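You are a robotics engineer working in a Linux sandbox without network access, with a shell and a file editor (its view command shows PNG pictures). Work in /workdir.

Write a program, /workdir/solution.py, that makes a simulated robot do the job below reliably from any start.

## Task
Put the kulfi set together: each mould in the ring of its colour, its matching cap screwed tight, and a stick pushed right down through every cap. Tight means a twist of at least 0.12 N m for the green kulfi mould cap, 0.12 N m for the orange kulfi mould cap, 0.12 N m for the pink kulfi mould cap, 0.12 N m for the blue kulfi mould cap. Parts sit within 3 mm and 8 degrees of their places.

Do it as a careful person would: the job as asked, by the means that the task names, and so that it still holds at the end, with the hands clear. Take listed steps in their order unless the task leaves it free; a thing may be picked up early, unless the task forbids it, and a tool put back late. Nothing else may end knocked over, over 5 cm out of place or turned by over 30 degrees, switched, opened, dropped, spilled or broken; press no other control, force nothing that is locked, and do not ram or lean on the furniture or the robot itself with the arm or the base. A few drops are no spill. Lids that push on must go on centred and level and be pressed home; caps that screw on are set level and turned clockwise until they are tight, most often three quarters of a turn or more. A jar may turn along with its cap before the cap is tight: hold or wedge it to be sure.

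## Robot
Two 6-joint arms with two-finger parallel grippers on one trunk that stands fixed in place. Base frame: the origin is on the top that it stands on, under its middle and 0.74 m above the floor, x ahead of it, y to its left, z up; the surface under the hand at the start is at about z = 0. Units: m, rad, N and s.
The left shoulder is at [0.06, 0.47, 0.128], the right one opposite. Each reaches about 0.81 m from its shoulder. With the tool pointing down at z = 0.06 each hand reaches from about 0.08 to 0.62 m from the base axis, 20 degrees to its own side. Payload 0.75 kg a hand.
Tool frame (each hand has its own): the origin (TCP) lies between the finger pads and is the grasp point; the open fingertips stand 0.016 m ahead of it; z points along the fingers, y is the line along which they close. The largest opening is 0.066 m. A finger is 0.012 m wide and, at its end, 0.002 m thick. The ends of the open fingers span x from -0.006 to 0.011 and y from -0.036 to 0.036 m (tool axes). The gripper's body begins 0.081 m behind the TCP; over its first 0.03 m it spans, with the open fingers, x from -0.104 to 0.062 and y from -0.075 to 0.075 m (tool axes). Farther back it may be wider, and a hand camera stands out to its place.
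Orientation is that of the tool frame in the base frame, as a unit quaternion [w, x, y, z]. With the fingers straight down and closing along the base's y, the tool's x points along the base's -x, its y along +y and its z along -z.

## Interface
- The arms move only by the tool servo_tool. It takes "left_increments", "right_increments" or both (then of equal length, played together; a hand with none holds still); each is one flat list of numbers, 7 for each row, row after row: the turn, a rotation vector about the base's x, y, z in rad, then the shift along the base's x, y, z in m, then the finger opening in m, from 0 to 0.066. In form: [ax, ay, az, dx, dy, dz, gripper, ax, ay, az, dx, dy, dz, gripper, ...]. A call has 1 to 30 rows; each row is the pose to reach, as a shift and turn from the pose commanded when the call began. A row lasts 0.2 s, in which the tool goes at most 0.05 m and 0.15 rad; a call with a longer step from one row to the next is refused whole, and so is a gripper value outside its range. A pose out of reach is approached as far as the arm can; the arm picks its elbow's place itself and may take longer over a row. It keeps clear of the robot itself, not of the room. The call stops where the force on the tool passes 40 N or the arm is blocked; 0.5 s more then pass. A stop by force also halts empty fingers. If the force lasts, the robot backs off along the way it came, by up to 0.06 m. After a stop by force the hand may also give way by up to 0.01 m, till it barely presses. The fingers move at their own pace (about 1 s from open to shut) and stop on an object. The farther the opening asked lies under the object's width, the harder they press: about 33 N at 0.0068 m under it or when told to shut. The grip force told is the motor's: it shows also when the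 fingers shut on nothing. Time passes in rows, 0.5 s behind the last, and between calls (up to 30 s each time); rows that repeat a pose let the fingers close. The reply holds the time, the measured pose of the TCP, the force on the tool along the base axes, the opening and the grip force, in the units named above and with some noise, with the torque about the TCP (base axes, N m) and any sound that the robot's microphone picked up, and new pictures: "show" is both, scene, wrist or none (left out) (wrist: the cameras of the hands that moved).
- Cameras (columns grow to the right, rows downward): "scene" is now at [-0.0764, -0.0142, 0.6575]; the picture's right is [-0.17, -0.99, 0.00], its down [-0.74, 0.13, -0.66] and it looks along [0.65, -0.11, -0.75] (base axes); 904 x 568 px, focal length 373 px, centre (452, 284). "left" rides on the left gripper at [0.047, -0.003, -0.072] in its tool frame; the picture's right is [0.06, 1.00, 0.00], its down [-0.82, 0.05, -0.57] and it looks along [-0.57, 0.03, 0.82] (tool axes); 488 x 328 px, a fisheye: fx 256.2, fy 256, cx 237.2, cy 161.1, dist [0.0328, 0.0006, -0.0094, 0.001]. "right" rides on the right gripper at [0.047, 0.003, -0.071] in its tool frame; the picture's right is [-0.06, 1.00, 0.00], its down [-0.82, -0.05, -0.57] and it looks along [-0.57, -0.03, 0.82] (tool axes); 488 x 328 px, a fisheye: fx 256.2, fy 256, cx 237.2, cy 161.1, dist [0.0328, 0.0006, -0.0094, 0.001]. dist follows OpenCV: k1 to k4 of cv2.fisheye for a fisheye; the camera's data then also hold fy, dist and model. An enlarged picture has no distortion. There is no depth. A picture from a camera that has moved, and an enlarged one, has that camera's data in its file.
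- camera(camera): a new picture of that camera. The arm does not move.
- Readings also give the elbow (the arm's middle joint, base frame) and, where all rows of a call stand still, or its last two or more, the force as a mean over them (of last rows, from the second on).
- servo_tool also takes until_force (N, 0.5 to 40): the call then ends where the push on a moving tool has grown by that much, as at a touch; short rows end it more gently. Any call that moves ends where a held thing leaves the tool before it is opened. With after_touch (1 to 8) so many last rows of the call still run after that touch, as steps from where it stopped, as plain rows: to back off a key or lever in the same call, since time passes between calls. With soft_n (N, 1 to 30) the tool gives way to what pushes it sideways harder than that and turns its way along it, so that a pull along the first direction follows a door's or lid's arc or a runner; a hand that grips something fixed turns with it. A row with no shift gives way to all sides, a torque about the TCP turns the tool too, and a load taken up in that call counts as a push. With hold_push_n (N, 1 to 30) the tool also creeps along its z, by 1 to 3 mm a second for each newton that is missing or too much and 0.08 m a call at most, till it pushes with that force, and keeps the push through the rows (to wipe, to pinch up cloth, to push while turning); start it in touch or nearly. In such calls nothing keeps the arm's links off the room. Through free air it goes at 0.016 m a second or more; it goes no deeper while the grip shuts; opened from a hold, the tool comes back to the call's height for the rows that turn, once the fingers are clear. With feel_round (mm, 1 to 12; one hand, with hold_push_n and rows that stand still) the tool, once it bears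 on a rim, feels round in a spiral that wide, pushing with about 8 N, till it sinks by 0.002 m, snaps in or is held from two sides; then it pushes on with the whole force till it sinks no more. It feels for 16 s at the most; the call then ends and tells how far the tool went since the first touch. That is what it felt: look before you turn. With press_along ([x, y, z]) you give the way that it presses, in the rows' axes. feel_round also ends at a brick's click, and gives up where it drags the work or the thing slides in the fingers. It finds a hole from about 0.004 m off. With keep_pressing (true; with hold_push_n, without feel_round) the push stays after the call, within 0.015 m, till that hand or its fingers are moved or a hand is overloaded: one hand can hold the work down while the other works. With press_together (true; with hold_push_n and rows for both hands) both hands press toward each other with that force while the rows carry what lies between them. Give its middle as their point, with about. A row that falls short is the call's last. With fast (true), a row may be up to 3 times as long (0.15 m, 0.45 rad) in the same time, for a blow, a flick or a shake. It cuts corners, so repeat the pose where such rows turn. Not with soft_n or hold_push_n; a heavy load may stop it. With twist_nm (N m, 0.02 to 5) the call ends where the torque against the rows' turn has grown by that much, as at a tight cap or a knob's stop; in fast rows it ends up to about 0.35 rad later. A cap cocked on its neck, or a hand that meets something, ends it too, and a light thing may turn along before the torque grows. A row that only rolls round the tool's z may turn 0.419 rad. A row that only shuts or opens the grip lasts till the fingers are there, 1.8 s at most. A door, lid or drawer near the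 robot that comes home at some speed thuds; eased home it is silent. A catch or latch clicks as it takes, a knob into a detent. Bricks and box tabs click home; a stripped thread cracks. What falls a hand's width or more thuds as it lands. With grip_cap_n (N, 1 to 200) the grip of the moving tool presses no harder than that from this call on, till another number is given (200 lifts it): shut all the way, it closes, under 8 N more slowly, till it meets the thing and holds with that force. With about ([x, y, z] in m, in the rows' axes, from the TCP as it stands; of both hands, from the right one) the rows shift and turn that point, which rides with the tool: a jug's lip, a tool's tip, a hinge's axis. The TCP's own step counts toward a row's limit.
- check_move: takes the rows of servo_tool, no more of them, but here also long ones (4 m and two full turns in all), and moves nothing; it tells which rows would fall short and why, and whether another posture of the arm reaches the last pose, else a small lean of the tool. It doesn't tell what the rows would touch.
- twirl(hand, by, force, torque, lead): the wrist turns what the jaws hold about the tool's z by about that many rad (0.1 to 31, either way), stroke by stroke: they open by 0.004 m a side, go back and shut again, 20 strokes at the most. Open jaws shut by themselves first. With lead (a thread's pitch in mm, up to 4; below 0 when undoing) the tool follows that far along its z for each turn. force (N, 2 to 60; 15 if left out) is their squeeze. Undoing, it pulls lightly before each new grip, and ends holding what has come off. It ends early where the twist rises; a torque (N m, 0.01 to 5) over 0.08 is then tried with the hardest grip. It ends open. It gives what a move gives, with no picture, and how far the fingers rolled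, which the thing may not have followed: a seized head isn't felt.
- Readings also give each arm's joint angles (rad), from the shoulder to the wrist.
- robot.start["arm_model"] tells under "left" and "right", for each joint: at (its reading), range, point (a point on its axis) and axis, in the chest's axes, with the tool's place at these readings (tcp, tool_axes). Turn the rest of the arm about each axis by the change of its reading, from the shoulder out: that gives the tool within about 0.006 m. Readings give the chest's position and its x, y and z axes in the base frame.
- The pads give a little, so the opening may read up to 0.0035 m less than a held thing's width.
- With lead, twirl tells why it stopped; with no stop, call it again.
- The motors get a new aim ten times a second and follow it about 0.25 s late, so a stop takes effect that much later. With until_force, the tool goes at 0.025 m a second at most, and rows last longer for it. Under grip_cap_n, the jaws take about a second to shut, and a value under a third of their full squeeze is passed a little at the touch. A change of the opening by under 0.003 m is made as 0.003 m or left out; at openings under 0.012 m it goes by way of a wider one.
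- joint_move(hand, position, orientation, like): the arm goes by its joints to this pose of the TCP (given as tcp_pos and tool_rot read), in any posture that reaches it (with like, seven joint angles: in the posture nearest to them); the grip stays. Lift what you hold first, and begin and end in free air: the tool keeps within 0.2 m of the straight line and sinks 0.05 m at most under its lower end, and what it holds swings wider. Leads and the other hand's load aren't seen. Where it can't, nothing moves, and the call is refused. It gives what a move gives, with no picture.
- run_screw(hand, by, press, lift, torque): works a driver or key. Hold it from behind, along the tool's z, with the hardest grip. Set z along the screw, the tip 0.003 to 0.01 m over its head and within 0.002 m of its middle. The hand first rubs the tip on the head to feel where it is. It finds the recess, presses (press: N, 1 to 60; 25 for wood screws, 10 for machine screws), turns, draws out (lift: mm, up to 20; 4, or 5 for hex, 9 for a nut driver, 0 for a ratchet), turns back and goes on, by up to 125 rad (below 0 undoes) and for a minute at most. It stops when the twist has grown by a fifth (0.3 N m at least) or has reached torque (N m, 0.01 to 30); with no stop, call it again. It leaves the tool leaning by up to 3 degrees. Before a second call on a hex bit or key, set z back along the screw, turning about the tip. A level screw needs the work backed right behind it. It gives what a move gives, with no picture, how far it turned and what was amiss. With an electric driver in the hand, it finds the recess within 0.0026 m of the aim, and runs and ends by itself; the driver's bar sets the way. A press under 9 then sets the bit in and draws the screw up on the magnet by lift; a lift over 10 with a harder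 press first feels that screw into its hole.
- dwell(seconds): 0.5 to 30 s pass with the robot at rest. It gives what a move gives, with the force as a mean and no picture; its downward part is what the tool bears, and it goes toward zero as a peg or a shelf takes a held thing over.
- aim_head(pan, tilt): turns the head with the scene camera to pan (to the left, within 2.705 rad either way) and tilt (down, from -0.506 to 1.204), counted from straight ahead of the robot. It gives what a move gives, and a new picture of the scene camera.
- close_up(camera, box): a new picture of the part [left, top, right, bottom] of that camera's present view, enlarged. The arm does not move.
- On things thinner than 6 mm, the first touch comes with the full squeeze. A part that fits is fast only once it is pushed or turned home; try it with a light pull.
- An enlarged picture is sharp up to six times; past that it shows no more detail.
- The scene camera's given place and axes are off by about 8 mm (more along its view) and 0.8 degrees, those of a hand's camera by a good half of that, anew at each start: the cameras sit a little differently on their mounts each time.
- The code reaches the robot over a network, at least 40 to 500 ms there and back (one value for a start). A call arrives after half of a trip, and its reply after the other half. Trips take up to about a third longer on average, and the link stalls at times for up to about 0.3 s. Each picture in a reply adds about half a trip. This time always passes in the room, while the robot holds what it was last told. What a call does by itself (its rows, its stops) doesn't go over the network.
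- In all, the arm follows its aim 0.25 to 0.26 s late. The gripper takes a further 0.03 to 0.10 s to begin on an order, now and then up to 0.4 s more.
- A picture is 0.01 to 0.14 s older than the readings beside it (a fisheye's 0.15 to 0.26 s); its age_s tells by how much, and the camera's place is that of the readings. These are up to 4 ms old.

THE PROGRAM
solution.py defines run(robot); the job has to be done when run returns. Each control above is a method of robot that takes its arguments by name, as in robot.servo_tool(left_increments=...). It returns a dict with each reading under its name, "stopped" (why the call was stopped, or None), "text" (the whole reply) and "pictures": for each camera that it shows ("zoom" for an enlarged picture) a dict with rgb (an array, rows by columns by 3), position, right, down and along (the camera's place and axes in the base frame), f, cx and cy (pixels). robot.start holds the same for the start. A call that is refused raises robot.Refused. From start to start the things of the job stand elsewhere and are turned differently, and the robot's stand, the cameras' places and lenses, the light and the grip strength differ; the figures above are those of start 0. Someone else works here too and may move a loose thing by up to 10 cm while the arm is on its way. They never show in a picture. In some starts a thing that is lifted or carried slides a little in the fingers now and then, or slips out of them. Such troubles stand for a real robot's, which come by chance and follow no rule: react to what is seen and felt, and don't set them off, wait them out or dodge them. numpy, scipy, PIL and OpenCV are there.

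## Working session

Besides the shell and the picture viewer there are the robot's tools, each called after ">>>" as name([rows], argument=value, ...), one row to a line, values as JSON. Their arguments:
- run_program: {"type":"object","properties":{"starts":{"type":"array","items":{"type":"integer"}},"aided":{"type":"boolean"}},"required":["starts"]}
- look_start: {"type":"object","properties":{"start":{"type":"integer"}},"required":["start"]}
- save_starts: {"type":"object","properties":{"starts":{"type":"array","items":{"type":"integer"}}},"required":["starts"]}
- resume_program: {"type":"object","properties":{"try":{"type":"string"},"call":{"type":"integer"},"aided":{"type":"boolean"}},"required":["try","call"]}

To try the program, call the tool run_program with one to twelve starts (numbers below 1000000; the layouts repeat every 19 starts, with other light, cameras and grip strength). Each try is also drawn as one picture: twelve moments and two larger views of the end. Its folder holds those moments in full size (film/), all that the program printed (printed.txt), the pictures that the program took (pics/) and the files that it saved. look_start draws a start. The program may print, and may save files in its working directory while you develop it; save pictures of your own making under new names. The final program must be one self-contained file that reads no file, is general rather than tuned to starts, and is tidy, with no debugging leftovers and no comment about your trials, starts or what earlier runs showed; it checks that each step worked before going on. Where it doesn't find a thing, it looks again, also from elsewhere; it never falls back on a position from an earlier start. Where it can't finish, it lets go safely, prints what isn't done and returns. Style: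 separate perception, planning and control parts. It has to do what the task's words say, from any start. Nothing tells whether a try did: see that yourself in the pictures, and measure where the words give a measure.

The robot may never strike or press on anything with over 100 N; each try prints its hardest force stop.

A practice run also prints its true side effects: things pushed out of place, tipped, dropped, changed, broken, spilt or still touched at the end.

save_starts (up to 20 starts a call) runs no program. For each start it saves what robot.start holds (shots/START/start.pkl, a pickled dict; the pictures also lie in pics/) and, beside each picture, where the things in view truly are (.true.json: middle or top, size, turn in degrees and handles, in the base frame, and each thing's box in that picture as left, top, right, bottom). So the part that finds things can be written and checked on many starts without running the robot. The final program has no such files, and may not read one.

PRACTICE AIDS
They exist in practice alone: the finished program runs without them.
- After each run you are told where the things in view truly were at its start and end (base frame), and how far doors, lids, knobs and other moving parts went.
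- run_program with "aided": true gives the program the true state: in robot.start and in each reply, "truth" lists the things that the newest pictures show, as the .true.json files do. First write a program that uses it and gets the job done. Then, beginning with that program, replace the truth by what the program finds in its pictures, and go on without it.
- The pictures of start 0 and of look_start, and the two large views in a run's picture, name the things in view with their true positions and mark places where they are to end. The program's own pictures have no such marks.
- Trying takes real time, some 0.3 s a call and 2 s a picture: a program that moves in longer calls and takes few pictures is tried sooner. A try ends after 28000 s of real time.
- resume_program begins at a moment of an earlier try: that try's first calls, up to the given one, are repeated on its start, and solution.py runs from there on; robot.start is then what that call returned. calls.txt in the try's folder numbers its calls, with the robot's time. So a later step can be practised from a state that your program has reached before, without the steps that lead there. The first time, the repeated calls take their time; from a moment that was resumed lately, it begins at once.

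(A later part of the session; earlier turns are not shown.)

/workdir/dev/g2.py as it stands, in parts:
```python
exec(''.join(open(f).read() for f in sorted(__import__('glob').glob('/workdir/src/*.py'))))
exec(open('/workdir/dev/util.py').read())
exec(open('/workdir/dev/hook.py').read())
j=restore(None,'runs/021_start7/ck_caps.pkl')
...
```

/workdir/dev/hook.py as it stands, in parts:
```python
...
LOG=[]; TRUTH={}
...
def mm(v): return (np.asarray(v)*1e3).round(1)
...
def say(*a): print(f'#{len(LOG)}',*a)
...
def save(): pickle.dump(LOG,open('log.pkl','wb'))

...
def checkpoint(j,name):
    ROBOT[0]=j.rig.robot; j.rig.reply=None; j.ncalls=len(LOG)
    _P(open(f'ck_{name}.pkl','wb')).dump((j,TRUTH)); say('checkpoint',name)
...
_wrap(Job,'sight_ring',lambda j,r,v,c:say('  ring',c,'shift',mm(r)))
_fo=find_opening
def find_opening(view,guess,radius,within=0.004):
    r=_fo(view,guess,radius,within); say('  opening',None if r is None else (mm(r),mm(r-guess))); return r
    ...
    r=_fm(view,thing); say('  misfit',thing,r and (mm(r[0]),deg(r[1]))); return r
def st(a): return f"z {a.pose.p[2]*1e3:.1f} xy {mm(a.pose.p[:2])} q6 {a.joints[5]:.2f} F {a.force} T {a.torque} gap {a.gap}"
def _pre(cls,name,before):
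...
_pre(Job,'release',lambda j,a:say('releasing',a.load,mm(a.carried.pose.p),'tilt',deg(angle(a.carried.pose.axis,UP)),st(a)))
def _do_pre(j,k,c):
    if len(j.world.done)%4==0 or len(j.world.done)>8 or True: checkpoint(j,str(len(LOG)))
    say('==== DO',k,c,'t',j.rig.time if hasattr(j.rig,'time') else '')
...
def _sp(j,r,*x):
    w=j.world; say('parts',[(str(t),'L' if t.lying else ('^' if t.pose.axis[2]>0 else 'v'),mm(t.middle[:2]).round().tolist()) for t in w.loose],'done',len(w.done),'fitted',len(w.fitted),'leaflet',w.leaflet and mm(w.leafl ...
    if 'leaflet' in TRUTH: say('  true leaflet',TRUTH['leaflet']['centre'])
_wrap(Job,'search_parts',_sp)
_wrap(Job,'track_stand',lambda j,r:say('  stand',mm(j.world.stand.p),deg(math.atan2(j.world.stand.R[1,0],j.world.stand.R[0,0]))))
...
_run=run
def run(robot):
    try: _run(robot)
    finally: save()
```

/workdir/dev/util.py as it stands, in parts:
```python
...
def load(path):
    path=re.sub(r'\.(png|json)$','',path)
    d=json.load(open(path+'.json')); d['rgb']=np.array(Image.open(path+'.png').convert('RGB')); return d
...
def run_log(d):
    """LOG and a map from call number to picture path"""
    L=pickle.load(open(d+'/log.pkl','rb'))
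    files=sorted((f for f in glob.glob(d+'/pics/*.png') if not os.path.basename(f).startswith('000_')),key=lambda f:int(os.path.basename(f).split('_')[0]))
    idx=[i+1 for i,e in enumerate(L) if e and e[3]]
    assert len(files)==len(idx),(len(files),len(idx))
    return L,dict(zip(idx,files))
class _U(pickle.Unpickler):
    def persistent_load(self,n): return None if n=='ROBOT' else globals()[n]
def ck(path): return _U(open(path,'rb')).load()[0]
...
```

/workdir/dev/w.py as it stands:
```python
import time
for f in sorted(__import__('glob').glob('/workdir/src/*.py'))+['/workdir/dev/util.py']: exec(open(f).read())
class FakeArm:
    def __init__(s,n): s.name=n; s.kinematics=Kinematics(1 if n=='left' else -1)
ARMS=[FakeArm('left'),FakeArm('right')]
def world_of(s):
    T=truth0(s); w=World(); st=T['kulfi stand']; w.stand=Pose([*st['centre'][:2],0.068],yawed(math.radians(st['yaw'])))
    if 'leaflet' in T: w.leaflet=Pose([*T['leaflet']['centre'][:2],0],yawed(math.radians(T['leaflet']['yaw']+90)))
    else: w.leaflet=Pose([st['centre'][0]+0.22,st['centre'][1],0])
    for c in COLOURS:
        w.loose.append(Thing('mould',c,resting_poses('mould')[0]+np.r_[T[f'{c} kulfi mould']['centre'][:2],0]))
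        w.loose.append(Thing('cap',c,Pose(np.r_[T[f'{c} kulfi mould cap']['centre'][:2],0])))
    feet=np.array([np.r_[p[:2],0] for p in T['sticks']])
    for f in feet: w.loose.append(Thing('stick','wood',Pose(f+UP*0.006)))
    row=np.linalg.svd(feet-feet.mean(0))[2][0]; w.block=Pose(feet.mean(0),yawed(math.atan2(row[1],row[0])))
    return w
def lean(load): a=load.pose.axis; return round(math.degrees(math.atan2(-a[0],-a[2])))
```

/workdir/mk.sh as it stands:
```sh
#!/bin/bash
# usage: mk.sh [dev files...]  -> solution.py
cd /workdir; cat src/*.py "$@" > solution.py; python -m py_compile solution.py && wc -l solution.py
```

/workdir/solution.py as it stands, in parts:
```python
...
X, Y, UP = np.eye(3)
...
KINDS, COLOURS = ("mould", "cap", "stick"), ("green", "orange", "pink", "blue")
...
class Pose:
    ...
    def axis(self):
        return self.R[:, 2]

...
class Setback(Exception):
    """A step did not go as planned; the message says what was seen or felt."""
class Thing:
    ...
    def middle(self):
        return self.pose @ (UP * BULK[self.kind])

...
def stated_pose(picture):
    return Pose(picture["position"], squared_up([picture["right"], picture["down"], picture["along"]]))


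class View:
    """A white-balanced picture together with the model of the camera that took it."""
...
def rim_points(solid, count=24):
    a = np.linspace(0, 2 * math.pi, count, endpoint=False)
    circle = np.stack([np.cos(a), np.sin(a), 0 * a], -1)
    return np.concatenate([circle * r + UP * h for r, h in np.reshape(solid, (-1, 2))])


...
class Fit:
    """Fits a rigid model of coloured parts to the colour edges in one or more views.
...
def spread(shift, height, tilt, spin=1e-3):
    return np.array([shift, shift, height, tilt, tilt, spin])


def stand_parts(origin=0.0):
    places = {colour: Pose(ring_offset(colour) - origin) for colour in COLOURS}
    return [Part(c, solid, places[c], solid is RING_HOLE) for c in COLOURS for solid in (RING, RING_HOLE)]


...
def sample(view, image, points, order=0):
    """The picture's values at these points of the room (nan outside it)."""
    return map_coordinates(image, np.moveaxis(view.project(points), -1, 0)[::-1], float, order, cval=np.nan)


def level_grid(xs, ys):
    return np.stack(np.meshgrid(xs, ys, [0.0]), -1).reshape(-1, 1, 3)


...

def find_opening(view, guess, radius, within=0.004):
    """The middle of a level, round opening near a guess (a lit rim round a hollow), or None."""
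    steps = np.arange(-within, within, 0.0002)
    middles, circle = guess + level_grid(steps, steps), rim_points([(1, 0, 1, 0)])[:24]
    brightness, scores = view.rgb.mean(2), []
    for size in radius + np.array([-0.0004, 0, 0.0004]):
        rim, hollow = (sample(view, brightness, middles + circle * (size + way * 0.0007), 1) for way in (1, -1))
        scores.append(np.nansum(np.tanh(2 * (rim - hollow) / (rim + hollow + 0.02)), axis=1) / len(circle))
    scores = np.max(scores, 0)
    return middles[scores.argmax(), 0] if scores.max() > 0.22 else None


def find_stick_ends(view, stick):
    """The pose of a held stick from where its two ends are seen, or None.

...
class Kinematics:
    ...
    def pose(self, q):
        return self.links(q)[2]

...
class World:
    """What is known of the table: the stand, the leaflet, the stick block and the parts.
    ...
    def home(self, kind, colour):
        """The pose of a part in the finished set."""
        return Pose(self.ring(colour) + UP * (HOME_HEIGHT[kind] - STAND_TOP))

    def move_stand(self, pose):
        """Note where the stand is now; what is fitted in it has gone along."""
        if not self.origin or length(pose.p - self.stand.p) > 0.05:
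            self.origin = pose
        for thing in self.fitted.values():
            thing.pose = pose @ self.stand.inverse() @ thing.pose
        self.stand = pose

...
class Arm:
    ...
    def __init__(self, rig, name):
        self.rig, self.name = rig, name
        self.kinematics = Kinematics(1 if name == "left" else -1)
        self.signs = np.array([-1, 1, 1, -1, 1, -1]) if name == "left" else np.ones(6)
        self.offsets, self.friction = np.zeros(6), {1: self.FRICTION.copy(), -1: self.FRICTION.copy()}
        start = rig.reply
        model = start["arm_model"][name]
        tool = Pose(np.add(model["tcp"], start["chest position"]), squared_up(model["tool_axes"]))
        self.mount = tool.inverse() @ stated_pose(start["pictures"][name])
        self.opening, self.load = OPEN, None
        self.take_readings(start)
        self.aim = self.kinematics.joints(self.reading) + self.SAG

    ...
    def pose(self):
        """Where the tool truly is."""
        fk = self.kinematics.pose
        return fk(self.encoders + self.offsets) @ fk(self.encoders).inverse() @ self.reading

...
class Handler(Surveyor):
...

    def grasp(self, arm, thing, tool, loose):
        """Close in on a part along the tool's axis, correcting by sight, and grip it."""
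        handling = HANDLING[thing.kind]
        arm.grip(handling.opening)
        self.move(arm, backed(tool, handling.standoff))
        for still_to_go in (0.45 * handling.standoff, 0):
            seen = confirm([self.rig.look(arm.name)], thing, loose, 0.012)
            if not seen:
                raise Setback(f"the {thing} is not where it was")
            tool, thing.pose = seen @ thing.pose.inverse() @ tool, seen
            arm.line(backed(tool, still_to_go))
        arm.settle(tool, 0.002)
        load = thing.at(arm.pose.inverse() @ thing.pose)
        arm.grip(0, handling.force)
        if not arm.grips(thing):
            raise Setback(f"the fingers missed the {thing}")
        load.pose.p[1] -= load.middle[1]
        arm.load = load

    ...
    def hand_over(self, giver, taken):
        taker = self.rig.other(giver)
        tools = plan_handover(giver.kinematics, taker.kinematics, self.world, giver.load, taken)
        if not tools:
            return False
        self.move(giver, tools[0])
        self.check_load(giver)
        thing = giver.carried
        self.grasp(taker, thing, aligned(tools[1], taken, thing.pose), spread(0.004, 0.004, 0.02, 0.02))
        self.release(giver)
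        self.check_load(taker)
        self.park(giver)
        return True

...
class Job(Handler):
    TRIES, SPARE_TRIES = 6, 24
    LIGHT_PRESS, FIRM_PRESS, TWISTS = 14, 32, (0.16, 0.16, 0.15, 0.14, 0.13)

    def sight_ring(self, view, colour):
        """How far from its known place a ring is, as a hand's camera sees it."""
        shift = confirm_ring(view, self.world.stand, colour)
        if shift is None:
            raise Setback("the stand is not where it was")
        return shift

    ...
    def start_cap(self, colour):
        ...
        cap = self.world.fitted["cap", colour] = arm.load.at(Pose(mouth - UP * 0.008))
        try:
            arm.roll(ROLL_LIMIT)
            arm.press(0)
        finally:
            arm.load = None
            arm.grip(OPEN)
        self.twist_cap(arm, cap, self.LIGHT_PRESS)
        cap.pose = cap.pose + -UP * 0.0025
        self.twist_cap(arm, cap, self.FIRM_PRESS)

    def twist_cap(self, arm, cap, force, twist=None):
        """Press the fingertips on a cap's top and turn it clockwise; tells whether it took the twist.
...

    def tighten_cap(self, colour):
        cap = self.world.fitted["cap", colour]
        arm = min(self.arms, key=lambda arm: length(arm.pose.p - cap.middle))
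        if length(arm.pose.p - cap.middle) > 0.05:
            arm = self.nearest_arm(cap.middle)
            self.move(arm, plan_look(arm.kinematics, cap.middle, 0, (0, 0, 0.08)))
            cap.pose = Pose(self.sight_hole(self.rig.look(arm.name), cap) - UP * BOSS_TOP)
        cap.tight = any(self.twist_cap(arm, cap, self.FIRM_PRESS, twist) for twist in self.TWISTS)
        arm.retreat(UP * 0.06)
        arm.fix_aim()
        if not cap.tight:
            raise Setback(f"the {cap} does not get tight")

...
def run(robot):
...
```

```bash
cd /workdir && python - <<'E'
import pickle,numpy as np
L=pickle.load(open('/workdir/runs/025_start7/log.pkl','rb'))
for h,rng in (('left',(1143,1147)),('left',(1155,1159)),('left',(1171,1173)),('right',(1625,1629)),('right',(1637,1641)),('right',(1649,1651)),('right',(2097,2101)),('right',(2108,2112)),('right',(2121,2123)),('right',(2200,2204)),('right',(2214,2216))):
    for i in range(*rng):
        n,k,r,p,a=L[i-1]; q6=r[h+'_joint angles'][6]
        print(i,len(k.get(h+'_increments',[]))//7,'q6 %.3f lead %.1f'%(q6,1e3*(a[h][5]-q6*(-1 if h=='left' else 1))),r[h+'_force'],r[h+'_wrist_torque'],r[h+'_tcp_pos'],r['time_s'])
    print()
E
```

```text
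1143 1 q6 2.812 lead 0.0 [-0.3, 0.3, 15.7] [0.1, -0.08, 0.02] [0.3535, 0.0657, 0.1359] 1903.4
1144 30 q6 -1.173 lead 11.7 [-3.6, 3.5, 12.5] [-0.02, -0.06, 0.07] [0.3514, 0.0651, 0.1343] 1910.2
1145 12 q6 -2.775 lead 8.3 [-0.7, -0.8, 14.7] [-0.03, 0.12, 0.07] [0.3528, 0.0657, 0.1335] 1913.3
1146 2 q6 -2.775 lead 0.0 [-2.7, 3.1, 2.7] [0.03, 0.03, 0.02] [0.3529, 0.0656, 0.1336] 1914.5

1155 1 q6 2.810 lead 0.0 [0.3, -0.2, 30.3] [0.02, -0.13, 0.0] [0.3517, 0.0654, 0.1328] 1931.9
1156 30 q6 -1.168 lead 17.2 [-2.1, 4.6, 29.4] [-0.13, -0.43, 0.35] [0.3527, 0.0684, 0.1316] 1938.7
1157 12 q6 -2.758 lead 25.3 [7.2, -5.0, 24.5] [-0.45, 0.16, 0.39] [0.3643, 0.0684, 0.1314] 1941.9
1158 4 q6 -2.763 lead -5.0 [-0.3, 0.8, 4.2] [-0.02, 0.1, -0.12] [0.3647, 0.0679, 0.1315] 1943.4

1171 1 q6 2.806 lead 0.0 [0.5, -0.3, 30.2] [-0.01, 0.0, -0.01] [0.3525, 0.0653, 0.1317] 1964.8
1172 30 q6 2.525 lead 3711.4 [0.3, -1.3, 2.5] [0.07, -0.02, -0.09] [0.354, 0.0656, 0.1318] 1966.4

1625 1 q6 -2.735 lead 0.0 [2.6, 4.3, 16.3] [-0.2, -0.04, 0.06] [0.3586, -0.0175, 0.1326] 2671.2
1626 30 q6 1.248 lead 10.6 [-3.9, -3.9, 9.7] [0.31, -0.03, 0.08] [0.3569, -0.0146, 0.1305] 2677.9
1627 12 q6 2.843 lead 13.1 [1.6, 2.0, 13.5] [0.01, -0.1, 0.07] [0.3589, -0.016, 0.1301] 2681.1
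1628 2 q6 2.845 lead -2.0 [3.4, 5.8, 8.5] [-0.03, 0.11, -0.08] [0.3593, -0.0149, 0.13] 2682.2

1637 1 q6 -2.737 lead 0.0 [0.7, 0.8, 31.8] [0.33, 0.05, 0.07] [0.3582, -0.0174, 0.1302] 2699.9
1638 30 q6 1.246 lead 12.0 [-3.1, -6.6, 23.2] [0.7, -0.03, 0.16] [0.3587, -0.0155, 0.1283] 2706.7
1639 12 q6 2.838 lead 18.1 [-0.2, 0.3, 24.5] [0.11, -0.31, 0.33] [0.3561, -0.0124, 0.1282] 2709.9
1640 4 q6 2.838 lead 0.0 [1.3, 1.8, 1.3] [-0.01, 0.06, -0.01] [0.357, -0.0115, 0.1281] 2711.7

1649 3 q6 -2.737 lead -1.0 [2.4, 4.1, 30.2] [0.3, 0.09, 0.07] [0.358, -0.0167, 0.1281] 2729.3
1650 30 q6 -2.145 lead 3402.8 [0.1, 0.4, 1.8] [0.1, -0.04, -0.04] [0.3551, -0.014, 0.1281] 2731.8

2097 1 q6 -2.742 lead 0.0 [-1.6, -2.1, 14.7] [-0.05, -0.09, -0.03] [0.358, -0.0979, 0.1347] 3445.1
2098 30 q6 1.246 lead 10.6 [-1.3, -1.0, 11.3] [0.13, 0.01, 0.07] [0.3556, -0.0952, 0.1325] 3451.9
2099 12 q6 2.850 lead 6.1 [0.7, 2.0, 11.8] [0.05, -0.17, 0.05] [0.3583, -0.096, 0.1321] 3455.0
2100 2 q6 2.852 lead -2.0 [-0.5, -0.9, 3.4] [0.01, 0.01, -0.03] [0.3588, -0.0955, 0.1318] 3456.2

2108 1 q6 -2.744 lead 0.0 [-1.8, -0.9, 33.3] [0.25, -0.06, -0.03] [0.3574, -0.099, 0.1321] 3472.6
2109 30 q6 1.244 lead 12.0 [2.1, 0.2, 26.7] [0.67, -0.08, 0.07] [0.358, -0.0969, 0.13] 3479.4
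2110 12 q6 2.847 lead 9.1 [-0.8, -0.4, 24.6] [0.19, -0.28, 0.08] [0.358, -0.0982, 0.1297] 3482.5
2111 3 q6 2.852 lead -5.0 [-0.2, 0.0, 5.3] [-0.06, 0.05, -0.06] [0.358, -0.0972, 0.1296] 3483.9

2121 1 q6 -2.738 lead 0.0 [-0.6, -1.7, 32.0] [0.55, 0.09, 0.0] [0.3582, -0.097, 0.1298] 3502.5
2122 30 q6 -1.150 lead 2407.8 [2.1, 2.5, 3.5] [-0.01, 0.04, -0.07] [0.3571, -0.0961, 0.1287] 3507.1

2200 1 q6 -2.738 lead 0.0 [1.2, 1.4, 32.6] [0.09, -0.16, -0.03] [0.3584, -0.1789, 0.1327] 3661.0
2201 30 q6 1.251 lead 6.8 [-0.6, 0.4, 27.4] [0.54, 0.02, 0.05] [0.3556, -0.1773, 0.1307] 3667.7
2202 12 q6 2.845 lead 11.1 [0.2, 1.9, 23.1] [0.18, -0.36, 0.02] [0.3577, -0.1775, 0.1304] 3670.9
2203 3 q6 2.847 lead -2.0 [-2.1, -2.5, 1.7] [0.04, -0.13, -0.08] [0.3576, -0.1771, 0.1303] 3672.3

2214 1 q6 -2.742 lead 0.0 [1.1, 1.4, 32.5] [0.09, -0.04, -0.05] [0.3574, -0.179, 0.1304] 3691.9
2215 30 q6 0.400 lead 856.6 [-1.2, -1.2, 2.0] [0.05, -0.07, -0.05] [0.3583, -0.1778, 0.129] 3700.0
```

```bash
cd /workdir && cat > dev/ed.py <<'E'
def sub(p,old,new):
    s=open(p).read(); assert s.count(old)==1,(p,s.count(old),old[:60]); open(p,'w').write(s.replace(old,new))
def between(p,a,b,new):
    s=open(p).read(); i=s.index(a); k=s.index(b,i); open(p,'w').write(s[:i]+new+s[k:])
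G,V,F,C,K,PL,CT,J=['/workdir/src/'+n+'.py' for n in '10_geometry 20_view 30_find 35_calibrate 40_kinematics 50_plans 60_control 70_job'.split()]
E
python - <<'E'
exec(open('/workdir/dev/ed.py').read())
sub(J,'''        cap.pose = cap.pose + -UP * 0.0025
        self.twist_cap(arm, cap, self.FIRM_PRESS)
''','''        cap.pose = cap.pose + -UP * 0.0015
''')
sub(J,'''        cap.tight = any(self.twist_cap(arm, cap, self.FIRM_PRESS, twist) for twist in self.TWISTS)
''','''        strokes = (self.twist_cap(arm, cap, self.FIRM_PRESS, twist) for twist in self.TWISTS)
        cap.tight = any(first and second for first, second in itertools.pairwise(strokes))
''')
sub(J,'(0.16, 0.16, 0.15, 0.14, 0.13)','(0.16, 0.16, 0.16, 0.16, 0.16, 0.14, 0.13, 0.13)')
sub(J,'''    def tighten_cap(self, colour):
''','''    def tighten_cap(self, colour):
        """Turn a cap until it has taken more than the twist asked for, twice running."""
''')
p='/workdir/dev/hook.py'
between(p,'_fo=find_opening','def st(a)','''def find_opening(view, guess, radius, within=0.004):
    steps = np.arange(-within, within, 0.0002)
    middles, circle = guess + level_grid(steps, steps), rim_points([(1, 0, 1, 0)])[:24]
    brightness, scores = view.rgb.mean(2), []
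    for size in radius + np.array([-0.0004, 0, 0.0004]):
        rim, hollow = (sample(view, brightness, middles + circle * (size + way * 0.0007), 1) for way in (1, -1))
        scores.append(np.nansum(np.tanh(2 * (rim - hollow) / (rim + hollow + 0.02)), axis=1) / len(circle))
    scores = np.max(scores, 0); r=middles[scores.argmax(), 0]
    say('  opening' if view.pose.p[2]<0.55 else '  headopening',radius,'score %.2f'%scores.max(),mm(r),mm(r-guess))
    return r if scores.max() > 0.22 else None
_fm=find_stack
def find_stack(view,c,*a):
    r=_fm(view,c,*a); say('  stack',c,r and {k:float(mm(v)) for k,v in r.items()}); return r
''')
between(p,'def _do_pre','def _sp','''import traceback
T0=time.time(); LIMIT=8400
class Abort(BaseException): pass
def _guard(name):
    f=getattr(Job,name)
    def g(j,*a):
        if name.startswith('fit_'):
            say('==== DO',name,*a,'t',j.rig.time,'real',round(time.time()-T0)); save()
        if name=='survey':
            if time.time()-T0>LIMIT: raise Abort
            checkpoint(j,str(len(LOG)))
        try: return f(j,*a)
        except Setback as e: say('(setback in)',name,traceback.extract_tb(e.__traceback__)[-1].name,[x.name for x in traceback.extract_tb(e.__traceback__) if x.name!='g']); raise
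        except Exception:
            print('CRASH',traceback.format_exc()); raise Setback('crash')
    setattr(Job,name,g)
for _n in ('fit_mould','fit_cap','fit_stick','survey','withdraw','bring_within_reach'): _guard(_n)
''')
sub(p,'''    try: _run(robot)
    finally: save()''','''    try: _run(robot)
    except Abort: print('ABORTED')
    finally:
        save()
        print('\\n'*2+'.'*2500)''')
sub(p,"'leaflet',w.leaflet and mm(w.leaflet.p)","'leaflet',w.leaflet and mm(w.leaflet.p),TRUTH.get('leaflet',{}).get('centre')")
sub(p,"    if 'leaflet' in TRUTH: say('  true leaflet',TRUTH['leaflet']['centre'])\n","")
sub(p,"(str(t),'L' if t.lying else ('^' if t.pose.axis[2]>0 else 'v'),mm(t.middle[:2]).round().tolist())","t.colour[0]+t.kind[0]+('L' if t.lying else ('^' if t.pose.axis[2]>0 else 'v'))+'%d,%d'%tuple(mm(t.middle[:2]))")
E
python -V; ./mk.sh dev/hook.py; python -m pyflakes solution.py 2>&1 | head; sed -n '/def run/,$p' dev/hook.py
```

```text
Python 3.13.15
2118 solution.py
python3.13: No module named pyflakes
def run(robot):
    try: _run(robot)
    except Abort: print('ABORTED')
    finally:
        save()
        print('\n'*2+'.'*2500)
```

```bash
cd /workdir && cat > dev/replay.py <<'E'
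# usage: replay.py rundir start [first_call]  -- feeds logged replies to the present solution.py
import sys,os
os.chdir('/tmp')
exec(open('/workdir/solution.py').read()); _Uh=_U
exec(open('/workdir/dev/util.py').read().replace('class _U','class _U2').replace('_U(open','_U2(open'))
d='/workdir/'+sys.argv[1]; L,P=run_log(d)
class Over(BaseException): pass
class Mock:
    class Refused(Exception): pass
    def __init__(s): s.i=0; s.start=pickle.load(open(f'/workdir/shots/{sys.argv[2]}/start.pkl','rb'))
    def __getattr__(s,name):
        def f(**k):
            for skip in range(4):
                n,_,r,p,_=L[s.i+skip]
                if n==name: break
            else: print('mismatch at',s.i+1,name,L[s.i][0]); raise Over
            s.i+=skip+1; r=dict(r)
            if p: r['pictures']={p[0]:load(P[s.i])}
            return r
        return f
try: run(Mock())
except Over: pass
E
python dev/replay.py runs/025_start7 7 2>&1 | cut -c1-220 | grep -v '^\.\.\.' | tail -40
cat > dev/h4.py <<'E'
exec(open('/workdir/dev/w.py').read())
d='runs/025_start7'
L,P=run_log(d); j=ck(d+'/ck_57.pkl')
for i in (56,104,796,1178,2128,3037,3594):
    t0=time.time()
    p=load(P[i]); v=View(p,stated_pose(p)@j.rig.scene_mount,j.rig.casts['scene'])
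    f=Fit([v],stand_parts(),j.world.stand,spread(0.01,1e-4,1e-4,0.05),0.008); w=World(); w.move_stand(f.pose)
    print(i,[ (lambda r:r and {k[0]:round(float(x)*1e3,1) for k,x in r.items()})(find_stack(v,c,w.home('mould',c),w.home('cap',c))) for c in COLOURS],round(time.time()-t0,1))
E
python dev/h4.py
```

```text
#54 checkpoint 54
#55   stand [357.4 -49.9  68. ] -90.8
#55   stack green {}
#55   stack orange {}
#55   stack pink {}
#55   stack blue {}
#56 parts ['ws^234,-146', 'ws^225,-76', 'ws^222,-40', 'ws^229,-113', 'gmv437,-272', 'gc^383,211', 'omv472,213', 'oc^313,-396', 'pmv438,339', 'pc^208,-261', 'bmv552,-326', 'bc^262,349'] done 0 fitted 0 leaflet [612. -48. 
#56 ==== DO fit_mould green t 101.8 real 9
#60   see green mould OK moved [-0.9  0.6  1. ] turn 0.9 sup 0.16 share 0.99 err ([8.4, 3.9, -0.6], 'tilt', 1.2, 180)
#63   see green mould OK moved [-0.4 -0.2  0.6] turn 0.1 sup 0.20 share 0.99 err ([8.0, 3.7, 0.0], 'tilt', 1.3, 180)
#65 grasped right green mould pad [ 1.8 -0.   0.2] lean (-179.9, 0.2) gap 0.0436 q [ 0.49  0.36  1.72 -0.02  1.05  0.85] lead [ 2.9 -7.3 -3.2 -1.  -0.6  0.9] est [-3.9 -2.8 -5.2  3.4 -6.5 -1.7]
#68   see green mould OK moved [ 1.5 -0.5  0.4] turn 0.8 sup 0.18 share 1.00 err ([8.7, 3.9, -1.8], 'tilt', 0.2, 179)
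#68   in hand right green mould pad [ 0.2 -0.  -0.2] lean (-179.1, 0.2) gap 0.0436
#68 handover
#72   see green mould OK moved [ 0.8  3.5 -0.2] turn 1.0 sup 0.13 share 1.00 err ([9.1, 9.5, -2.4], 'tilt', 69.0, 110)
#72   in hand right green mould pad [-0.9  0.6  3.2] lean (-178.2, -0.3) gap 0.0436
#76   see green mould OK moved [ -3.  -11.6  -0.1] turn 4.2 sup 0.13 share 0.93 err ([7.3, -1.2, -3.1], 'tilt', 73.2, 110)
#79   see green mould OK moved [0.  0.8 1.1] turn 2.5 sup 0.14 share 0.95 err ([8.4, -0.3, -1.6], 'tilt', 70.7, 110)
#81 grasped left green mould pad [4.4 0.2 0.2] lean (0.3, 0.3) gap 0.0425 q [-0.99  0.06  2.17 -2.57  1.11  0.04] lead [ -5.4  -8.8 -16.1  -0.5  -0.8  -0.5] est [-13.   -7.6 -13.3  13.4 -13.4  12.9]
#81 releasing green mould [240.3 -52.9 339.9] tilt 111.1 z 319.6 xy [239.   -3.1] q6 -0.16 F [ 1.7 -0.4  0.6] T [0.03 0.05 0.04] gap 0.0438
#83 released right
#85   see green mould OK moved [-0.5  1.5  0.1] turn 1.8 sup 0.13 share 0.97 err ([8.1, 0.8, -1.3], 'tilt', 68.7, 110)
#85   in hand left green mould pad [ 4.3  0.4 -1.3] lean (2.1, 0.6) gap 0.0411
#91   see green mould OK moved [ 0.3 -0.3  0. ] turn 0.4 sup 0.14 share 0.98 err ([8.4, 3.6, -2.2], 'tilt', 0.2, 2)
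#91   in hand left green mould pad [ 4.1  0.4 -1.3] lean (1.7, 0.5) gap 0.0411
#91   ring green shift [-0.6  0.2 -0.1]
#98 releasing green mould [360.4  70.9  10.8] tilt 0.2 z 96.6 xy [362.2  67.1] q6 0.03 F [ 0.9 -1.   2. ] T [ 0.02  0.1  -0.1 ] gap 0.0411
#100 released left
#100 checkpoint 100
#103   stand [357.3 -49.9  68. ] -90.8
#103   headopening 0.0203 score 0.66 [360.3  70.9 112.3] [1.2 0.8 0. ]
#103   stack green {'mould': 1.4}
#103   stack orange {}
#103   stack pink {}
#103   stack blue {}
#104 parts ['ws^231,-147', 'ws^225,-76', 'ws^222,-40', 'ws^229,-112', 'gc^383,211', 'omv472,213', 'oc^313,-396', 'pmv438,339', 'pc^208,-261', 'bmv552,-326', 'bc^262,349'] done 1 fitted 1 leaflet [612. -48.   0.] [0.599, 
#104 ==== DO fit_mould orange t 190.2 real 13
mismatch at 108 servo_tool aim_head


56 [{}, {}, {}, {}] 0.2
104 [{'m': 1.4}, {}, {}, {}] 0.3
796 [{'m': 1.4}, {'m': 2.0}, {'m': 0.2}, {'m': 0.7}] 0.6
1178 [{'m': 0.0, 'c': 1.3}, {'m': 2.2}, {'m': 0.2}, {'m': 0.9}] 0.6
2128 [{'m': 0.0, 'c': 0.2}, {'m': 0.0, 'c': 1.8}, {'m': 0.0, 'c': 1.6}, {'m': 0.9}] 0.8
3037 [{'m': 0.0, 'c': 0.0, 's': -1.5}, {'m': 0.0, 'c': 1.4}, {'m': 0.0, 'c': 1.4}, {'m': 0.0, 'c': 2.0}] 0.7
3594 [{'m': 0.0, 'c': 0.0, 's': -1.5}, {'m': 0.0, 'c': 1.6}, {'m': 0.0, 'c': 0.0, 's': 0.5}, {'m': 0.0, 'c': 0.0, 's': -0.5}] 0.4
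```

```bash
cd /workdir && python - <<'E'
exec(open('/workdir/dev/ed.py').read())
sub(J,'def grasp(self, arm, thing, tool, loose):','def grasp(self, arm, thing, tool, loose, gate=0.012):')
sub(J,'thing, loose, 0.012)\n','thing, loose, gate)\n')
sub(J,'spread(0.004, 0.004, 0.02, 0.02))','spread(0.008, 0.008, 0.02, 0.02), 0.02)')
p='/workdir/dev/hook.py'
sub(p,'time.time()-T0>LIMIT','time.time()>DEADLINE')
E
cat > batch.sh <<'E'
#!/bin/bash
# usage: batch.sh minutes [dev files] -> solution.py with logging and a wall-clock limit
cd /workdir; m=$1; shift; echo "DEADLINE=$(( $(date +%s) + m*60 ))" > /tmp/deadline.py; ./mk.sh dev/hook.py /tmp/deadline.py "$@"
E
chmod +x batch.sh; rm runs/025_start7/ck_[1-9][0-9][0-9]*.pkl; ./batch.sh 160
```

```text
2119 solution.py
```

>>> run_program(starts=[38,20,59,22,25,27,47,31,33,34,55,37], aided=true)

```text
start 38: the program ran to its end; ended at 1291 s after 698 calls; force stops 0; side effects: none; picture: runs/026_start38/film.png
truly, at the start (base frame, m): kulfi stand middle [0.326, -0.035, 0.034], turned 87.0 degrees; green kulfi mould middle [0.336, -0.267, 0.051], turned -89.0 degrees; kulfi stick middle [0.198, -0.005, 0.079], turned -121.0 degrees; orange kulfi mould middle [0.353, 0.212, 0.051], turned -120.0 degrees; kulfi stick middle [0.179, -0.036, 0.079], turned -121.0 degrees; pink kulfi mould middle [0.487, 0.19, 0.051], turned -51.0 degrees; kulfi stick middle [0.16, -0.066, 0.079], turned -121.0 degrees; blue kulfi mould middle [0.36, -0.387, 0.051], turned -52.0 degrees; kulfi stick middle [0.142, -0.097, 0.079], turned -121.0 degrees; green kulfi mould cap middle [0.209, 0.149, 0.01], turned 156.0 degrees; orange kulfi mould cap middle [0.276, -0.441, 0.01], turned 9.0 degrees; pink kulfi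 mould cap middle [0.158, -0.196, 0.01], turned 125.0 degrees; blue kulfi mould cap middle [0.287, 0.306, 0.01], turned 172.0 degrees; stick block middle [0.169, -0.049, 0.018], turned -121.0 degrees; leaflet middle [0.531, -0.152, 0.133], turned -94.0 degrees
truly, at the end (base frame, m): kulfi stand middle [0.327, -0.034, 0.034], turned 87.0 degrees; green kulfi mould middle [0.319, -0.153, 0.061], turned -116.0 degrees; kulfi stick middle [0.328, 0.005, 0.087], turned -106.0 degrees; orange kulfi mould middle [0.324, -0.073, 0.061], turned -78.0 degrees; kulfi stick middle [0.332, 0.087, 0.087], turned -99.0 degrees; pink kulfi mould middle [0.328, 0.005, 0.061], turned 50.0 degrees; kulfi stick middle [0.324, -0.074, 0.087], turned -101.0 degrees; blue kulfi mould middle [0.333, 0.087, 0.061], turned 37.0 degrees; kulfi stick middle [0.318, -0.153, 0.087], turned -91.0 degrees; green kulfi mould cap middle [0.319, -0.153, 0.111], turned -12.0 degrees; orange kulfi mould cap middle [0.324, -0.073, 0.111], turned 100.0 degrees; pink kulfi mould cap middle [0.328, 0.005, 0.111], turned 173.0 degrees; blue kulfi mould cap middle [0.333, 0.087, 0.111], turned 99.0 degrees; leaflet middle [0.531, -0.152, 0.133], turned -94.0 degrees
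................................................................................................................................................................................................................................................................................................................................................................................................................................................................................................................................................................................................................................................................................................................................................................................................................................................................................................................................................................................................................................................................................................................................................................................................................................................................................................................................................................................................................................................................................................................................................................................................................................................................................................................................................................................................................................................................................................................................................................................................................................................................................................................................................................................................................................................................................................................................................................................................................................................................................................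...................................................................................................

start 20: the program ran to its end; ended at 1200 s after 728 calls; force stops 0; side effects: none; picture: runs/026_start20/film.png
truly, at the start (base frame, m): kulfi stand middle [0.311, 0.002, 0.034], turned 73.0 degrees; green kulfi mould middle [0.282, -0.242, 0.051], turned -106.0 degrees; kulfi stick middle [0.155, -0.028, 0.079], turned -101.0 degrees; orange kulfi mould middle [0.372, 0.257, 0.051], turned -76.0 degrees; kulfi stick middle [0.149, -0.064, 0.079], turned -101.0 degrees; pink kulfi mould middle [0.283, 0.345, 0.051], turned -94.0 degrees; kulfi stick middle [0.142, -0.099, 0.079], turned -101.0 degrees; blue kulfi mould middle [0.372, -0.311, 0.051], turned -74.0 degrees; kulfi stick middle [0.136, -0.134, 0.079], turned -101.0 degrees; green kulfi mould cap middle [0.151, 0.219, 0.01], turned -91.0 degrees; orange kulfi mould cap middle [0.291, -0.324, 0.01], turned 137.0 degrees; pink kulfi mould cap middle [0.091, -0.206, 0.01], turned 165.0 degrees; blue kulfi mould cap middle [0.062, 0.281, 0.01], turned -84.0 degrees
truly, at the end (base frame, m): kulfi stand middle [0.311, 0.002, 0.034], turned 73.0 degrees; green kulfi mould middle [0.276, -0.112, 0.061], turned -15.0 degrees; kulfi stick middle [0.324, 0.043, 0.087], turned -32.0 degrees; orange kulfi mould middle [0.299, -0.035, 0.061], turned -40.0 degrees; kulfi stick middle [0.345, 0.12, 0.087], turned -61.0 degrees; pink kulfi mould middle [0.324, 0.041, 0.061], turned -175.0 degrees; kulfi stick middle [0.299, -0.035, 0.087], turned -81.0 degrees; blue kulfi mould middle [0.346, 0.119, 0.061], turned -130.0 degrees; kulfi stick middle [0.275, -0.112, 0.087], turned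 -152.0 degrees; green kulfi mould cap middle [0.276, -0.112, 0.111], turned -180.0 degrees; orange kulfi mould cap middle [0.299, -0.035, 0.111], turned 87.0 degrees; pink kulfi mould cap middle [0.324, 0.041, 0.111], turned 75.0 degrees; blue kulfi mould cap middle [0.346, 0.119, 0.111], turned -144.0 degrees
.......................................................................................................................................................................................................................................................................................................................................................................................................................................................................................................................................................................................................................................................................................................................................................................................................................................................................................................................................................................................................................................................................................................................................................................................................................................................................................................................................................................................................................................................................................................................................................................................................................................................................................................................................................................................................................................................................................................................................................................................................................................................................................................................................................................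............................................................................................................................................................................................................................................................................................................................................................................................................................

start 59: the program ran to its end; ended at 1465 s after 777 calls; force stops 1, the hardest at 40 N; side effects: none; picture: runs/026_start59/film.png
truly, at the start (base frame, m): kulfi stand middle [0.371, -0.021, 0.034], turned -96.0 degrees; green kulfi mould middle [0.426, -0.244, 0.051], turned -86.0 degrees; kulfi stick middle [0.22, 0.079, 0.079], turned -111.0 degrees; orange kulfi mould middle [0.458, 0.256, 0.051], turned -107.0 degrees; kulfi stick middle [0.208, 0.046, 0.079], turned -111.0 degrees; pink kulfi mould middle [0.429, 0.377, 0.051], turned -113.0 degrees; kulfi stick middle [0.195, 0.012, 0.079], turned -111.0 degrees; blue kulfi mould middle [0.53, -0.324, 0.051], turned -72.0 degrees; kulfi stick middle [0.182, -0.022, 0.079], turned -111.0 degrees; green kulfi mould cap middle [0.348, 0.298, 0.01], turned -105.0 degrees; orange kulfi mould cap middle [0.233, -0.311, 0.01], turned -48.0 degrees; pink kulfi mould cap middle [0.338, -0.331, 0.01], turned -16.0 degrees; blue kulfi mould cap middle [0.261, 0.352, 0.01], turned -168.0 degrees; stick block middle [0.2, 0.031, 0.018], turned -111.0 degrees; leaflet middle [0.614, -0.048, 0.133], turned -104.0 degrees
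truly, at the end (base frame, m): kulfi stand middle [0.371, -0.022, 0.034], turned -96.0 degrees; green kulfi mould middle [0.384, 0.097, 0.061], turned -30.0 degrees; kulfi stick middle [0.385, 0.097, 0.087], turned -91.0 degrees; orange kulfi mould middle [0.376, 0.017, 0.061], turned 174.0 degrees; kulfi stick middle [0.376, 0.017, 0.087], turned -91.0 degrees; pink kulfi mould middle [0.369, -0.061, 0.061], turned -131.0 degrees; kulfi stick middle [0.358, -0.14, 0.087], turned -139.0 degrees; blue kulfi mould middle [0.358, -0.141, 0.061], turned -134.0 degrees; kulfi stick middle [0.368, -0.06, 0.087], turned -156.0 degrees; green kulfi mould cap middle [0.384, 0.097, 0.111], turned 175.0 degrees; orange kulfi mould cap middle [0.376, 0.017, 0.111], turned 130.0 degrees; pink kulfi mould cap middle [0.369, -0.061, 0.111], turned -18.0 degrees; blue kulfi mould cap middle [0.358, -0.141, 0.111], turned -63.0 degrees
.......................................................................................................................................................................................................................................................................................................................................................................................................................................................................................................................................................................................................................................................................................................................................................................................................................................................................................................................................................................................................................................................................................................................................................................................................................................................................................................................................................................................................................................................................................................................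............................................................................................................................................................................................................................................................................................................................................................................................................................................................................................................................................................................................................................................................................................................................................................................................................................................................................................................................................................................................................................................................................

start 22: the program ran to its end; ended at 1390 s after 732 calls; force stops 0; side effects: none; picture: runs/026_start22/film.png
truly, at the start (base frame, m): kulfi stand middle [0.371, -0.03, 0.034], turned -96.0 degrees; green kulfi mould middle [0.517, -0.301, 0.051], turned -84.0 degrees; kulfi stick middle [0.251, -0.025, 0.079], turned -102.0 degrees; orange kulfi mould middle [0.422, 0.201, 0.051], turned -107.0 degrees; kulfi stick middle [0.243, -0.06, 0.079], turned -102.0 degrees; pink kulfi mould middle [0.467, 0.291, 0.051], turned -122.0 degrees; kulfi stick middle [0.236, -0.095, 0.079], turned -102.0 degrees; blue kulfi mould middle [0.31, -0.379, 0.051], turned -99.0 degrees; kulfi stick middle [0.228, -0.13, 0.079],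 turned -102.0 degrees; green kulfi mould cap middle [0.177, 0.106, 0.01], turned -76.0 degrees; orange kulfi mould cap middle [0.208, -0.374, 0.01], turned -18.0 degrees; pink kulfi mould cap middle [0.318, -0.304, 0.01], turned 170.0 degrees; blue kulfi mould cap middle [0.255, 0.385, 0.01], turned -164.0 degrees; stick block middle [0.238, -0.075, 0.018], turned -102.0 degrees; leaflet middle [0.598, -0.026, 0.133], turned -90.0 degrees
truly, at the end (base frame, m): kulfi stand middle [0.37, -0.03, 0.034], turned -96.0 degrees; green kulfi mould middle [0.382, 0.091, 0.061], turned 100.0 degrees; kulfi stick middle [0.382, 0.091, 0.087], turned -83.0 degrees; orange kulfi mould middle [0.374, 0.01, 0.061], turned -147.0 degrees; kulfi stick middle [0.356, -0.149, 0.087], turned -127.0 degrees; pink kulfi mould middle [0.366, -0.069, 0.061], turned -166.0 degrees; kulfi stick middle [0.365, -0.069, 0.087], turned -52.0 degrees; blue kulfi mould middle [0.357, -0.148, 0.061], turned 31.0 degrees; kulfi stick middle [0.374, 0.009, 0.087], turned -91.0 degrees; green kulfi mould cap middle [0.382, 0.091, 0.111], turned -16.0 degrees; orange kulfi mould cap middle [0.374, 0.01, 0.111], turned 95.0 degrees; pink kulfi mould cap middle [0.366, -0.069, 0.111], turned 104.0 degrees; blue kulfi mould cap middle [0.357, -0.148, 0.111], turned -18.0 degrees
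................................................................................................................................................................................................................................................................................................................................................................................................................................................................................................................................................................................................................................................................................................................................................................................................................................................................................................................................................................................................................................................................................................................................................................................................................................................................................................................................................................................................................................................................................................................................................................................................................................................................................................................................................................................................................................................................................................................................................................................................................................................................................................................................................................................................................................................................................................................................................................................................................................................................................................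...................................................................................................

start 25: the program ran to its end; ended at 1480 s after 714 calls; force stops 1, the hardest at 40 N; side effects: none; picture: runs/026_start25/film.png
truly, at the start (base frame, m): kulfi stand middle [0.38, -0.125, 0.034], turned 66.0 degrees; green kulfi mould middle [0.354, -0.351, 0.051], turned -78.0 degrees; kulfi stick middle [0.181, -0.031, 0.079], turned -93.0 degrees; orange kulfi mould middle [0.377, 0.158, 0.051], turned -64.0 degrees; kulfi stick middle [0.179, -0.067, 0.079], turned -93.0 degrees; pink kulfi mould middle [0.406, 0.25, 0.051], turned -111.0 degrees; kulfi stick middle [0.178, -0.102, 0.079], turned -93.0 degrees; blue kulfi mould middle [0.351, -0.473, 0.051], turned -63.0 degrees; kulfi stick middle [0.176, -0.138, 0.079], turned -93.0 degrees; green kulfi mould cap middle [0.171, 0.115, 0.01], turned -134.0 degrees; orange kulfi mould cap middle [0.197, -0.454, 0.01], turned -11.0 degrees; pink kulfi mould cap middle [0.126, -0.221, 0.01], turned 178.0 degrees; blue kulfi mould cap middle [0.261, 0.174, 0.01], turned -139.0 degrees; stick block middle [0.177, -0.083, 0.018], turned -93.0 degrees; leaflet middle [0.614, -0.1, 0.133], turned -90.0 degrees
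truly, at the end (base frame, m): kulfi stand middle [0.355, -0.13, 0.034], turned 66.0 degrees; green kulfi mould middle [0.276, 0.135, 0.023], turned 121.0 degrees; kulfi stick middle [0.371, -0.092, 0.087], turned -91.0 degrees; orange kulfi mould middle [0.337, -0.165, 0.061], turned -37.0 degrees; kulfi stick middle [0.337, -0.166, 0.087], turned -120.0 degrees; pink kulfi mould middle [0.371, -0.093, 0.061], turned 66.0 degrees; kulfi stick middle [0.178, -0.103, 0.079], turned -93.0 degrees; blue kulfi mould middle [0.404, -0.02, 0.061], turned 177.0 degrees; kulfi stick middle [0.404, -0.019, 0.087], turned 121.0 degrees; green kulfi mould cap middle [0.171, 0.115, 0.01], turned -134.0 degrees; orange kulfi mould cap middle [0.337, -0.165, 0.111], turned 107.0 degrees; pink kulfi mould cap middle [0.371, -0.093, 0.111], turned 135.0 degrees; blue kulfi mould cap middle [0.404, -0.02, 0.111], turned -157.0 degrees
........................................................................................................................................................................................................................................................................................................................................................................................................................................................................................................................................................................................................................................................................................................................................................................................................................................................................................................................................................................................................................................................................................................................................................................................................................................................................................................................................................................................................................................................................................................................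...........................................................................................................................................................................................................................................................................................................................................................................................................................................................................................................................................................................................................................................................................................................................................................................................................................................................................................................................................................................................................................................................................

start 27: the program ran to its end; ended at 1626 s after 881 calls; force stops 1, the hardest at 40 N; side effects: none; picture: runs/026_start27/film.png
truly, at the start (base frame, m): kulfi stand middle [0.429, -0.084, 0.034], turned -108.0 degrees; green kulfi mould middle [0.332, -0.343, 0.051], turned -67.0 degrees; kulfi stick middle [0.26, 0.016, 0.079], turned -117.0 degrees; orange kulfi mould middle [0.376, 0.159, 0.051], turned -101.0 degrees; kulfi stick middle [0.243, -0.016, 0.079], turned -117.0 degrees; pink kulfi mould middle [0.427, 0.244, 0.051], turned -59.0 degrees; kulfi stick middle [0.227, -0.048, 0.079], turned -117.0 degrees; blue kulfi mould middle [0.387, -0.433, 0.051], turned -93.0 degrees; kulfi stick middle [0.21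, -0.08, 0.079], turned -117.0 degrees; green kulfi mould cap middle [0.178, 0.117, 0.01], turned 172.0 degrees; orange kulfi mould cap middle [0.294, -0.442, 0.01], turned 59.0 degrees; pink kulfi mould cap middle [0.213, -0.17, 0.01], turned 139.0 degrees; blue kulfi mould cap middle [0.152, 0.275, 0.01], turned 175.0 degrees; stick block middle [0.234, -0.03, 0.018], turned -117.0 degrees; leaflet middle [0.657, -0.1, 0.133], turned -90.0 degrees
truly, at the end (base frame, m): kulfi stand middle [0.396, -0.082, 0.034], turned -96.0 degrees; green kulfi mould middle [0.409, 0.036, 0.061], turned 72.0 degrees; kulfi stick middle [0.259, 0.015, 0.079], turned -117.0 degrees; orange kulfi mould middle [0.402, -0.042, 0.061], turned -58.0 degrees; kulfi stick middle [0.243, -0.017, 0.079], turned -117.0 degrees; pink kulfi mould middle [0.392, -0.121, 0.061], turned 156.0 degrees; kulfi stick middle [0.227, -0.049, 0.079], turned -117.0 degrees; blue kulfi mould middle [0.385, -0.203, 0.061], turned -124.0 degrees; kulfi stick middle [0.402, -0.042, 0.087], turned -160.0 degrees; green kulfi mould cap middle [0.409, 0.036, 0.111], turned 57.0 degrees; orange kulfi mould cap middle [0.402, -0.042, 0.111], turned 1.0 degrees; pink kulfi mould cap middle [0.146, 0.073, 0.01], turned 153.0 degrees; blue kulfi mould cap middle [0.42, -0.161, 0.078], turned -49.0 degrees
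................................................................................................................................................................................................................................................................................................................................................................................................................................................................................................................................................................................................................................................................................................................................................................................................................................................................................................................................................................................................................................................................................................................................................................................................................................................................................................................................................................................................................................................................................................................................................................................................................................................................................................................................................................................................................................................................................................................................................................................................................................................................................................................................................................................................................................................................................................................................................................................................................................................................................................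...................................................................................................

start 47: the program ran to its end; ended at 1601 s after 925 calls; force stops 0; side effects: none; picture: runs/026_start47/film.png
truly, at the start (base frame, m): kulfi stand middle [0.344, -0.114, 0.034], turned -97.0 degrees; green kulfi mould middle [0.326, -0.342, 0.051], turned -80.0 degrees; kulfi stick middle [0.219, -0.148, 0.079], turned -92.0 degrees; orange kulfi mould middle [0.411, 0.158, 0.051], turned -113.0 degrees; kulfi stick middle [0.218, -0.184, 0.079], turned -92.0 degrees; pink kulfi mould middle [0.386, 0.284, 0.051], turned -102.0 degrees; kulfi stick middle [0.217, -0.22, 0.079], turned -92.0 degrees; blue kulfi mould middle [0.4, -0.41, 0.051], turned -97.0 degrees; kulfi stick middle [0.216, -0.256, 0.079], turned -92.0 degrees; green kulfi mould cap middle [0.152, 0.148, 0.01], turned -155.0 degrees; orange kulfi mould cap middle [0.314, -0.47, 0.01], turned 28.0 degrees; pink kulfi mould cap middle [0.084, -0.23, 0.01], turned -87.0 degrees; blue kulfi mould cap middle [0.312, 0.212, 0.01], turned -107.0 degrees; stick block middle [0.215, -0.2, 0.018], turned -92.0 degrees; leaflet middle [0.573, -0.233, 0.133], turned -98.0 degrees
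truly, at the end (base frame, m): kulfi stand middle [0.345, -0.114, 0.034], turned -97.0 degrees; green kulfi mould middle [0.36, 0.006, 0.061], turned -66.0 degrees; kulfi stick middle [0.22, -0.152, 0.079], turned -92.0 degrees; orange kulfi mould middle [0.351, -0.073, 0.061], turned -92.0 degrees; kulfi stick middle [0.34, -0.153, 0.087], turned -91.0 degrees; pink kulfi mould middle [0.339, -0.152, 0.061], turned -34.0 degrees; kulfi stick middle [0.351, -0.074, 0.087], turned -105.0 degrees; blue kulfi mould middle [0.332, -0.234, 0.061], turned 1.0 degrees; kulfi stick middle [0.36, 0.006, 0.087], turned -81.0 degrees; green kulfi mould cap middle [0.36, 0.006, 0.111], turned -86.0 degrees; orange kulfi mould cap middle [0.351, -0.073, 0.111], turned 16.0 degrees; pink kulfi mould cap middle [0.339, -0.152, 0.111], turned 149.0 degrees; blue kulfi mould cap middle [0.351, -0.186, 0.093], turned 23.0 degrees; stick block middle [0.217, -0.204, 0.018], turned -92.0 degrees; leaflet middle [0.573, -0.233, 0.133], turned -98.0 degrees
................................................................................................................................................................................................................................................................................................................................................................................................................................................................................................................................................................................................................................................................................................................................................................................................................................................................................................................................................................................................................................................................................................................................................................................................................................................................................................................................................................................................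...................................................................................................................................................................................................................................................................................................................................................................................................................................................................................................................................................................................................................................................................................................................................................................................................................................................................................................................................................................................................................................................................................................................................................................................................

start 31: the program ran to its end; ended at 1192 s after 731 calls; force stops 1, the hardest at 43 N; side effects: none; picture: runs/026_start31/film.png
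truly, at the start (base frame, m): kulfi stand middle [0.25, 0.0, 0.034], turned -90.0 degrees; green kulfi mould middle [0.309, -0.265, 0.051], turned -78.0 degrees; kulfi stick middle [0.121, 0.063, 0.079], turned -96.0 degrees; orange kulfi mould middle [0.331, 0.263, 0.051], turned -117.0 degrees; kulfi stick middle [0.117, 0.027, 0.079], turned -96.0 degrees; pink kulfi mould middle [0.276, 0.388, 0.051], turned -85.0 degrees; kulfi stick middle [0.114, -0.008, 0.079], turned -96.0 degrees; blue kulfi mould middle [0.419, -0.282, 0.051], turned -99.0 degrees; kulfi stick middle [0.11, -0.044, 0.079], turned -96.0 degrees; green kulfi mould cap middle [0.031, 0.158, 0.01], turned -46.0 degrees; orange kulfi mould cap middle [0.218, -0.352, 0.01], turned 170.0 degrees; pink kulfi mould cap middle [0.15, -0.227, 0.01], turned -155.0 degrees; blue kulfi mould cap middle [0.128, 0.202, 0.01], turned -69.0 degrees
truly, at the end (base frame, m): kulfi stand middle [0.25, 0.0, 0.034], turned -90.0 degrees; green kulfi mould middle [0.249, 0.121, 0.061], turned -166.0 degrees; kulfi stick middle [0.248, 0.121, 0.087], turned -23.0 degrees; orange kulfi mould middle [0.25, 0.041, 0.061], turned -87.0 degrees; kulfi stick middle [0.251, 0.042, 0.087], turned 162.0 degrees; pink kulfi mould middle [0.25, -0.041, 0.061], turned 0.0 degrees; kulfi stick middle [0.249, -0.122, 0.087], turned -46.0 degrees; blue kulfi mould middle [0.249, -0.121, 0.061], turned -168.0 degrees; kulfi stick middle [0.25, -0.041, 0.087], turned -146.0 degrees; green kulfi mould cap middle [0.249, 0.121, 0.111], turned 180.0 degrees; orange kulfi mould cap middle [0.25, 0.041, 0.111], turned -112.0 degrees; pink kulfi mould cap middle [0.25, -0.041, 0.111], turned 140.0 degrees; blue kulfi mould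 cap middle [0.249, -0.121, 0.111], turned -158.0 degrees
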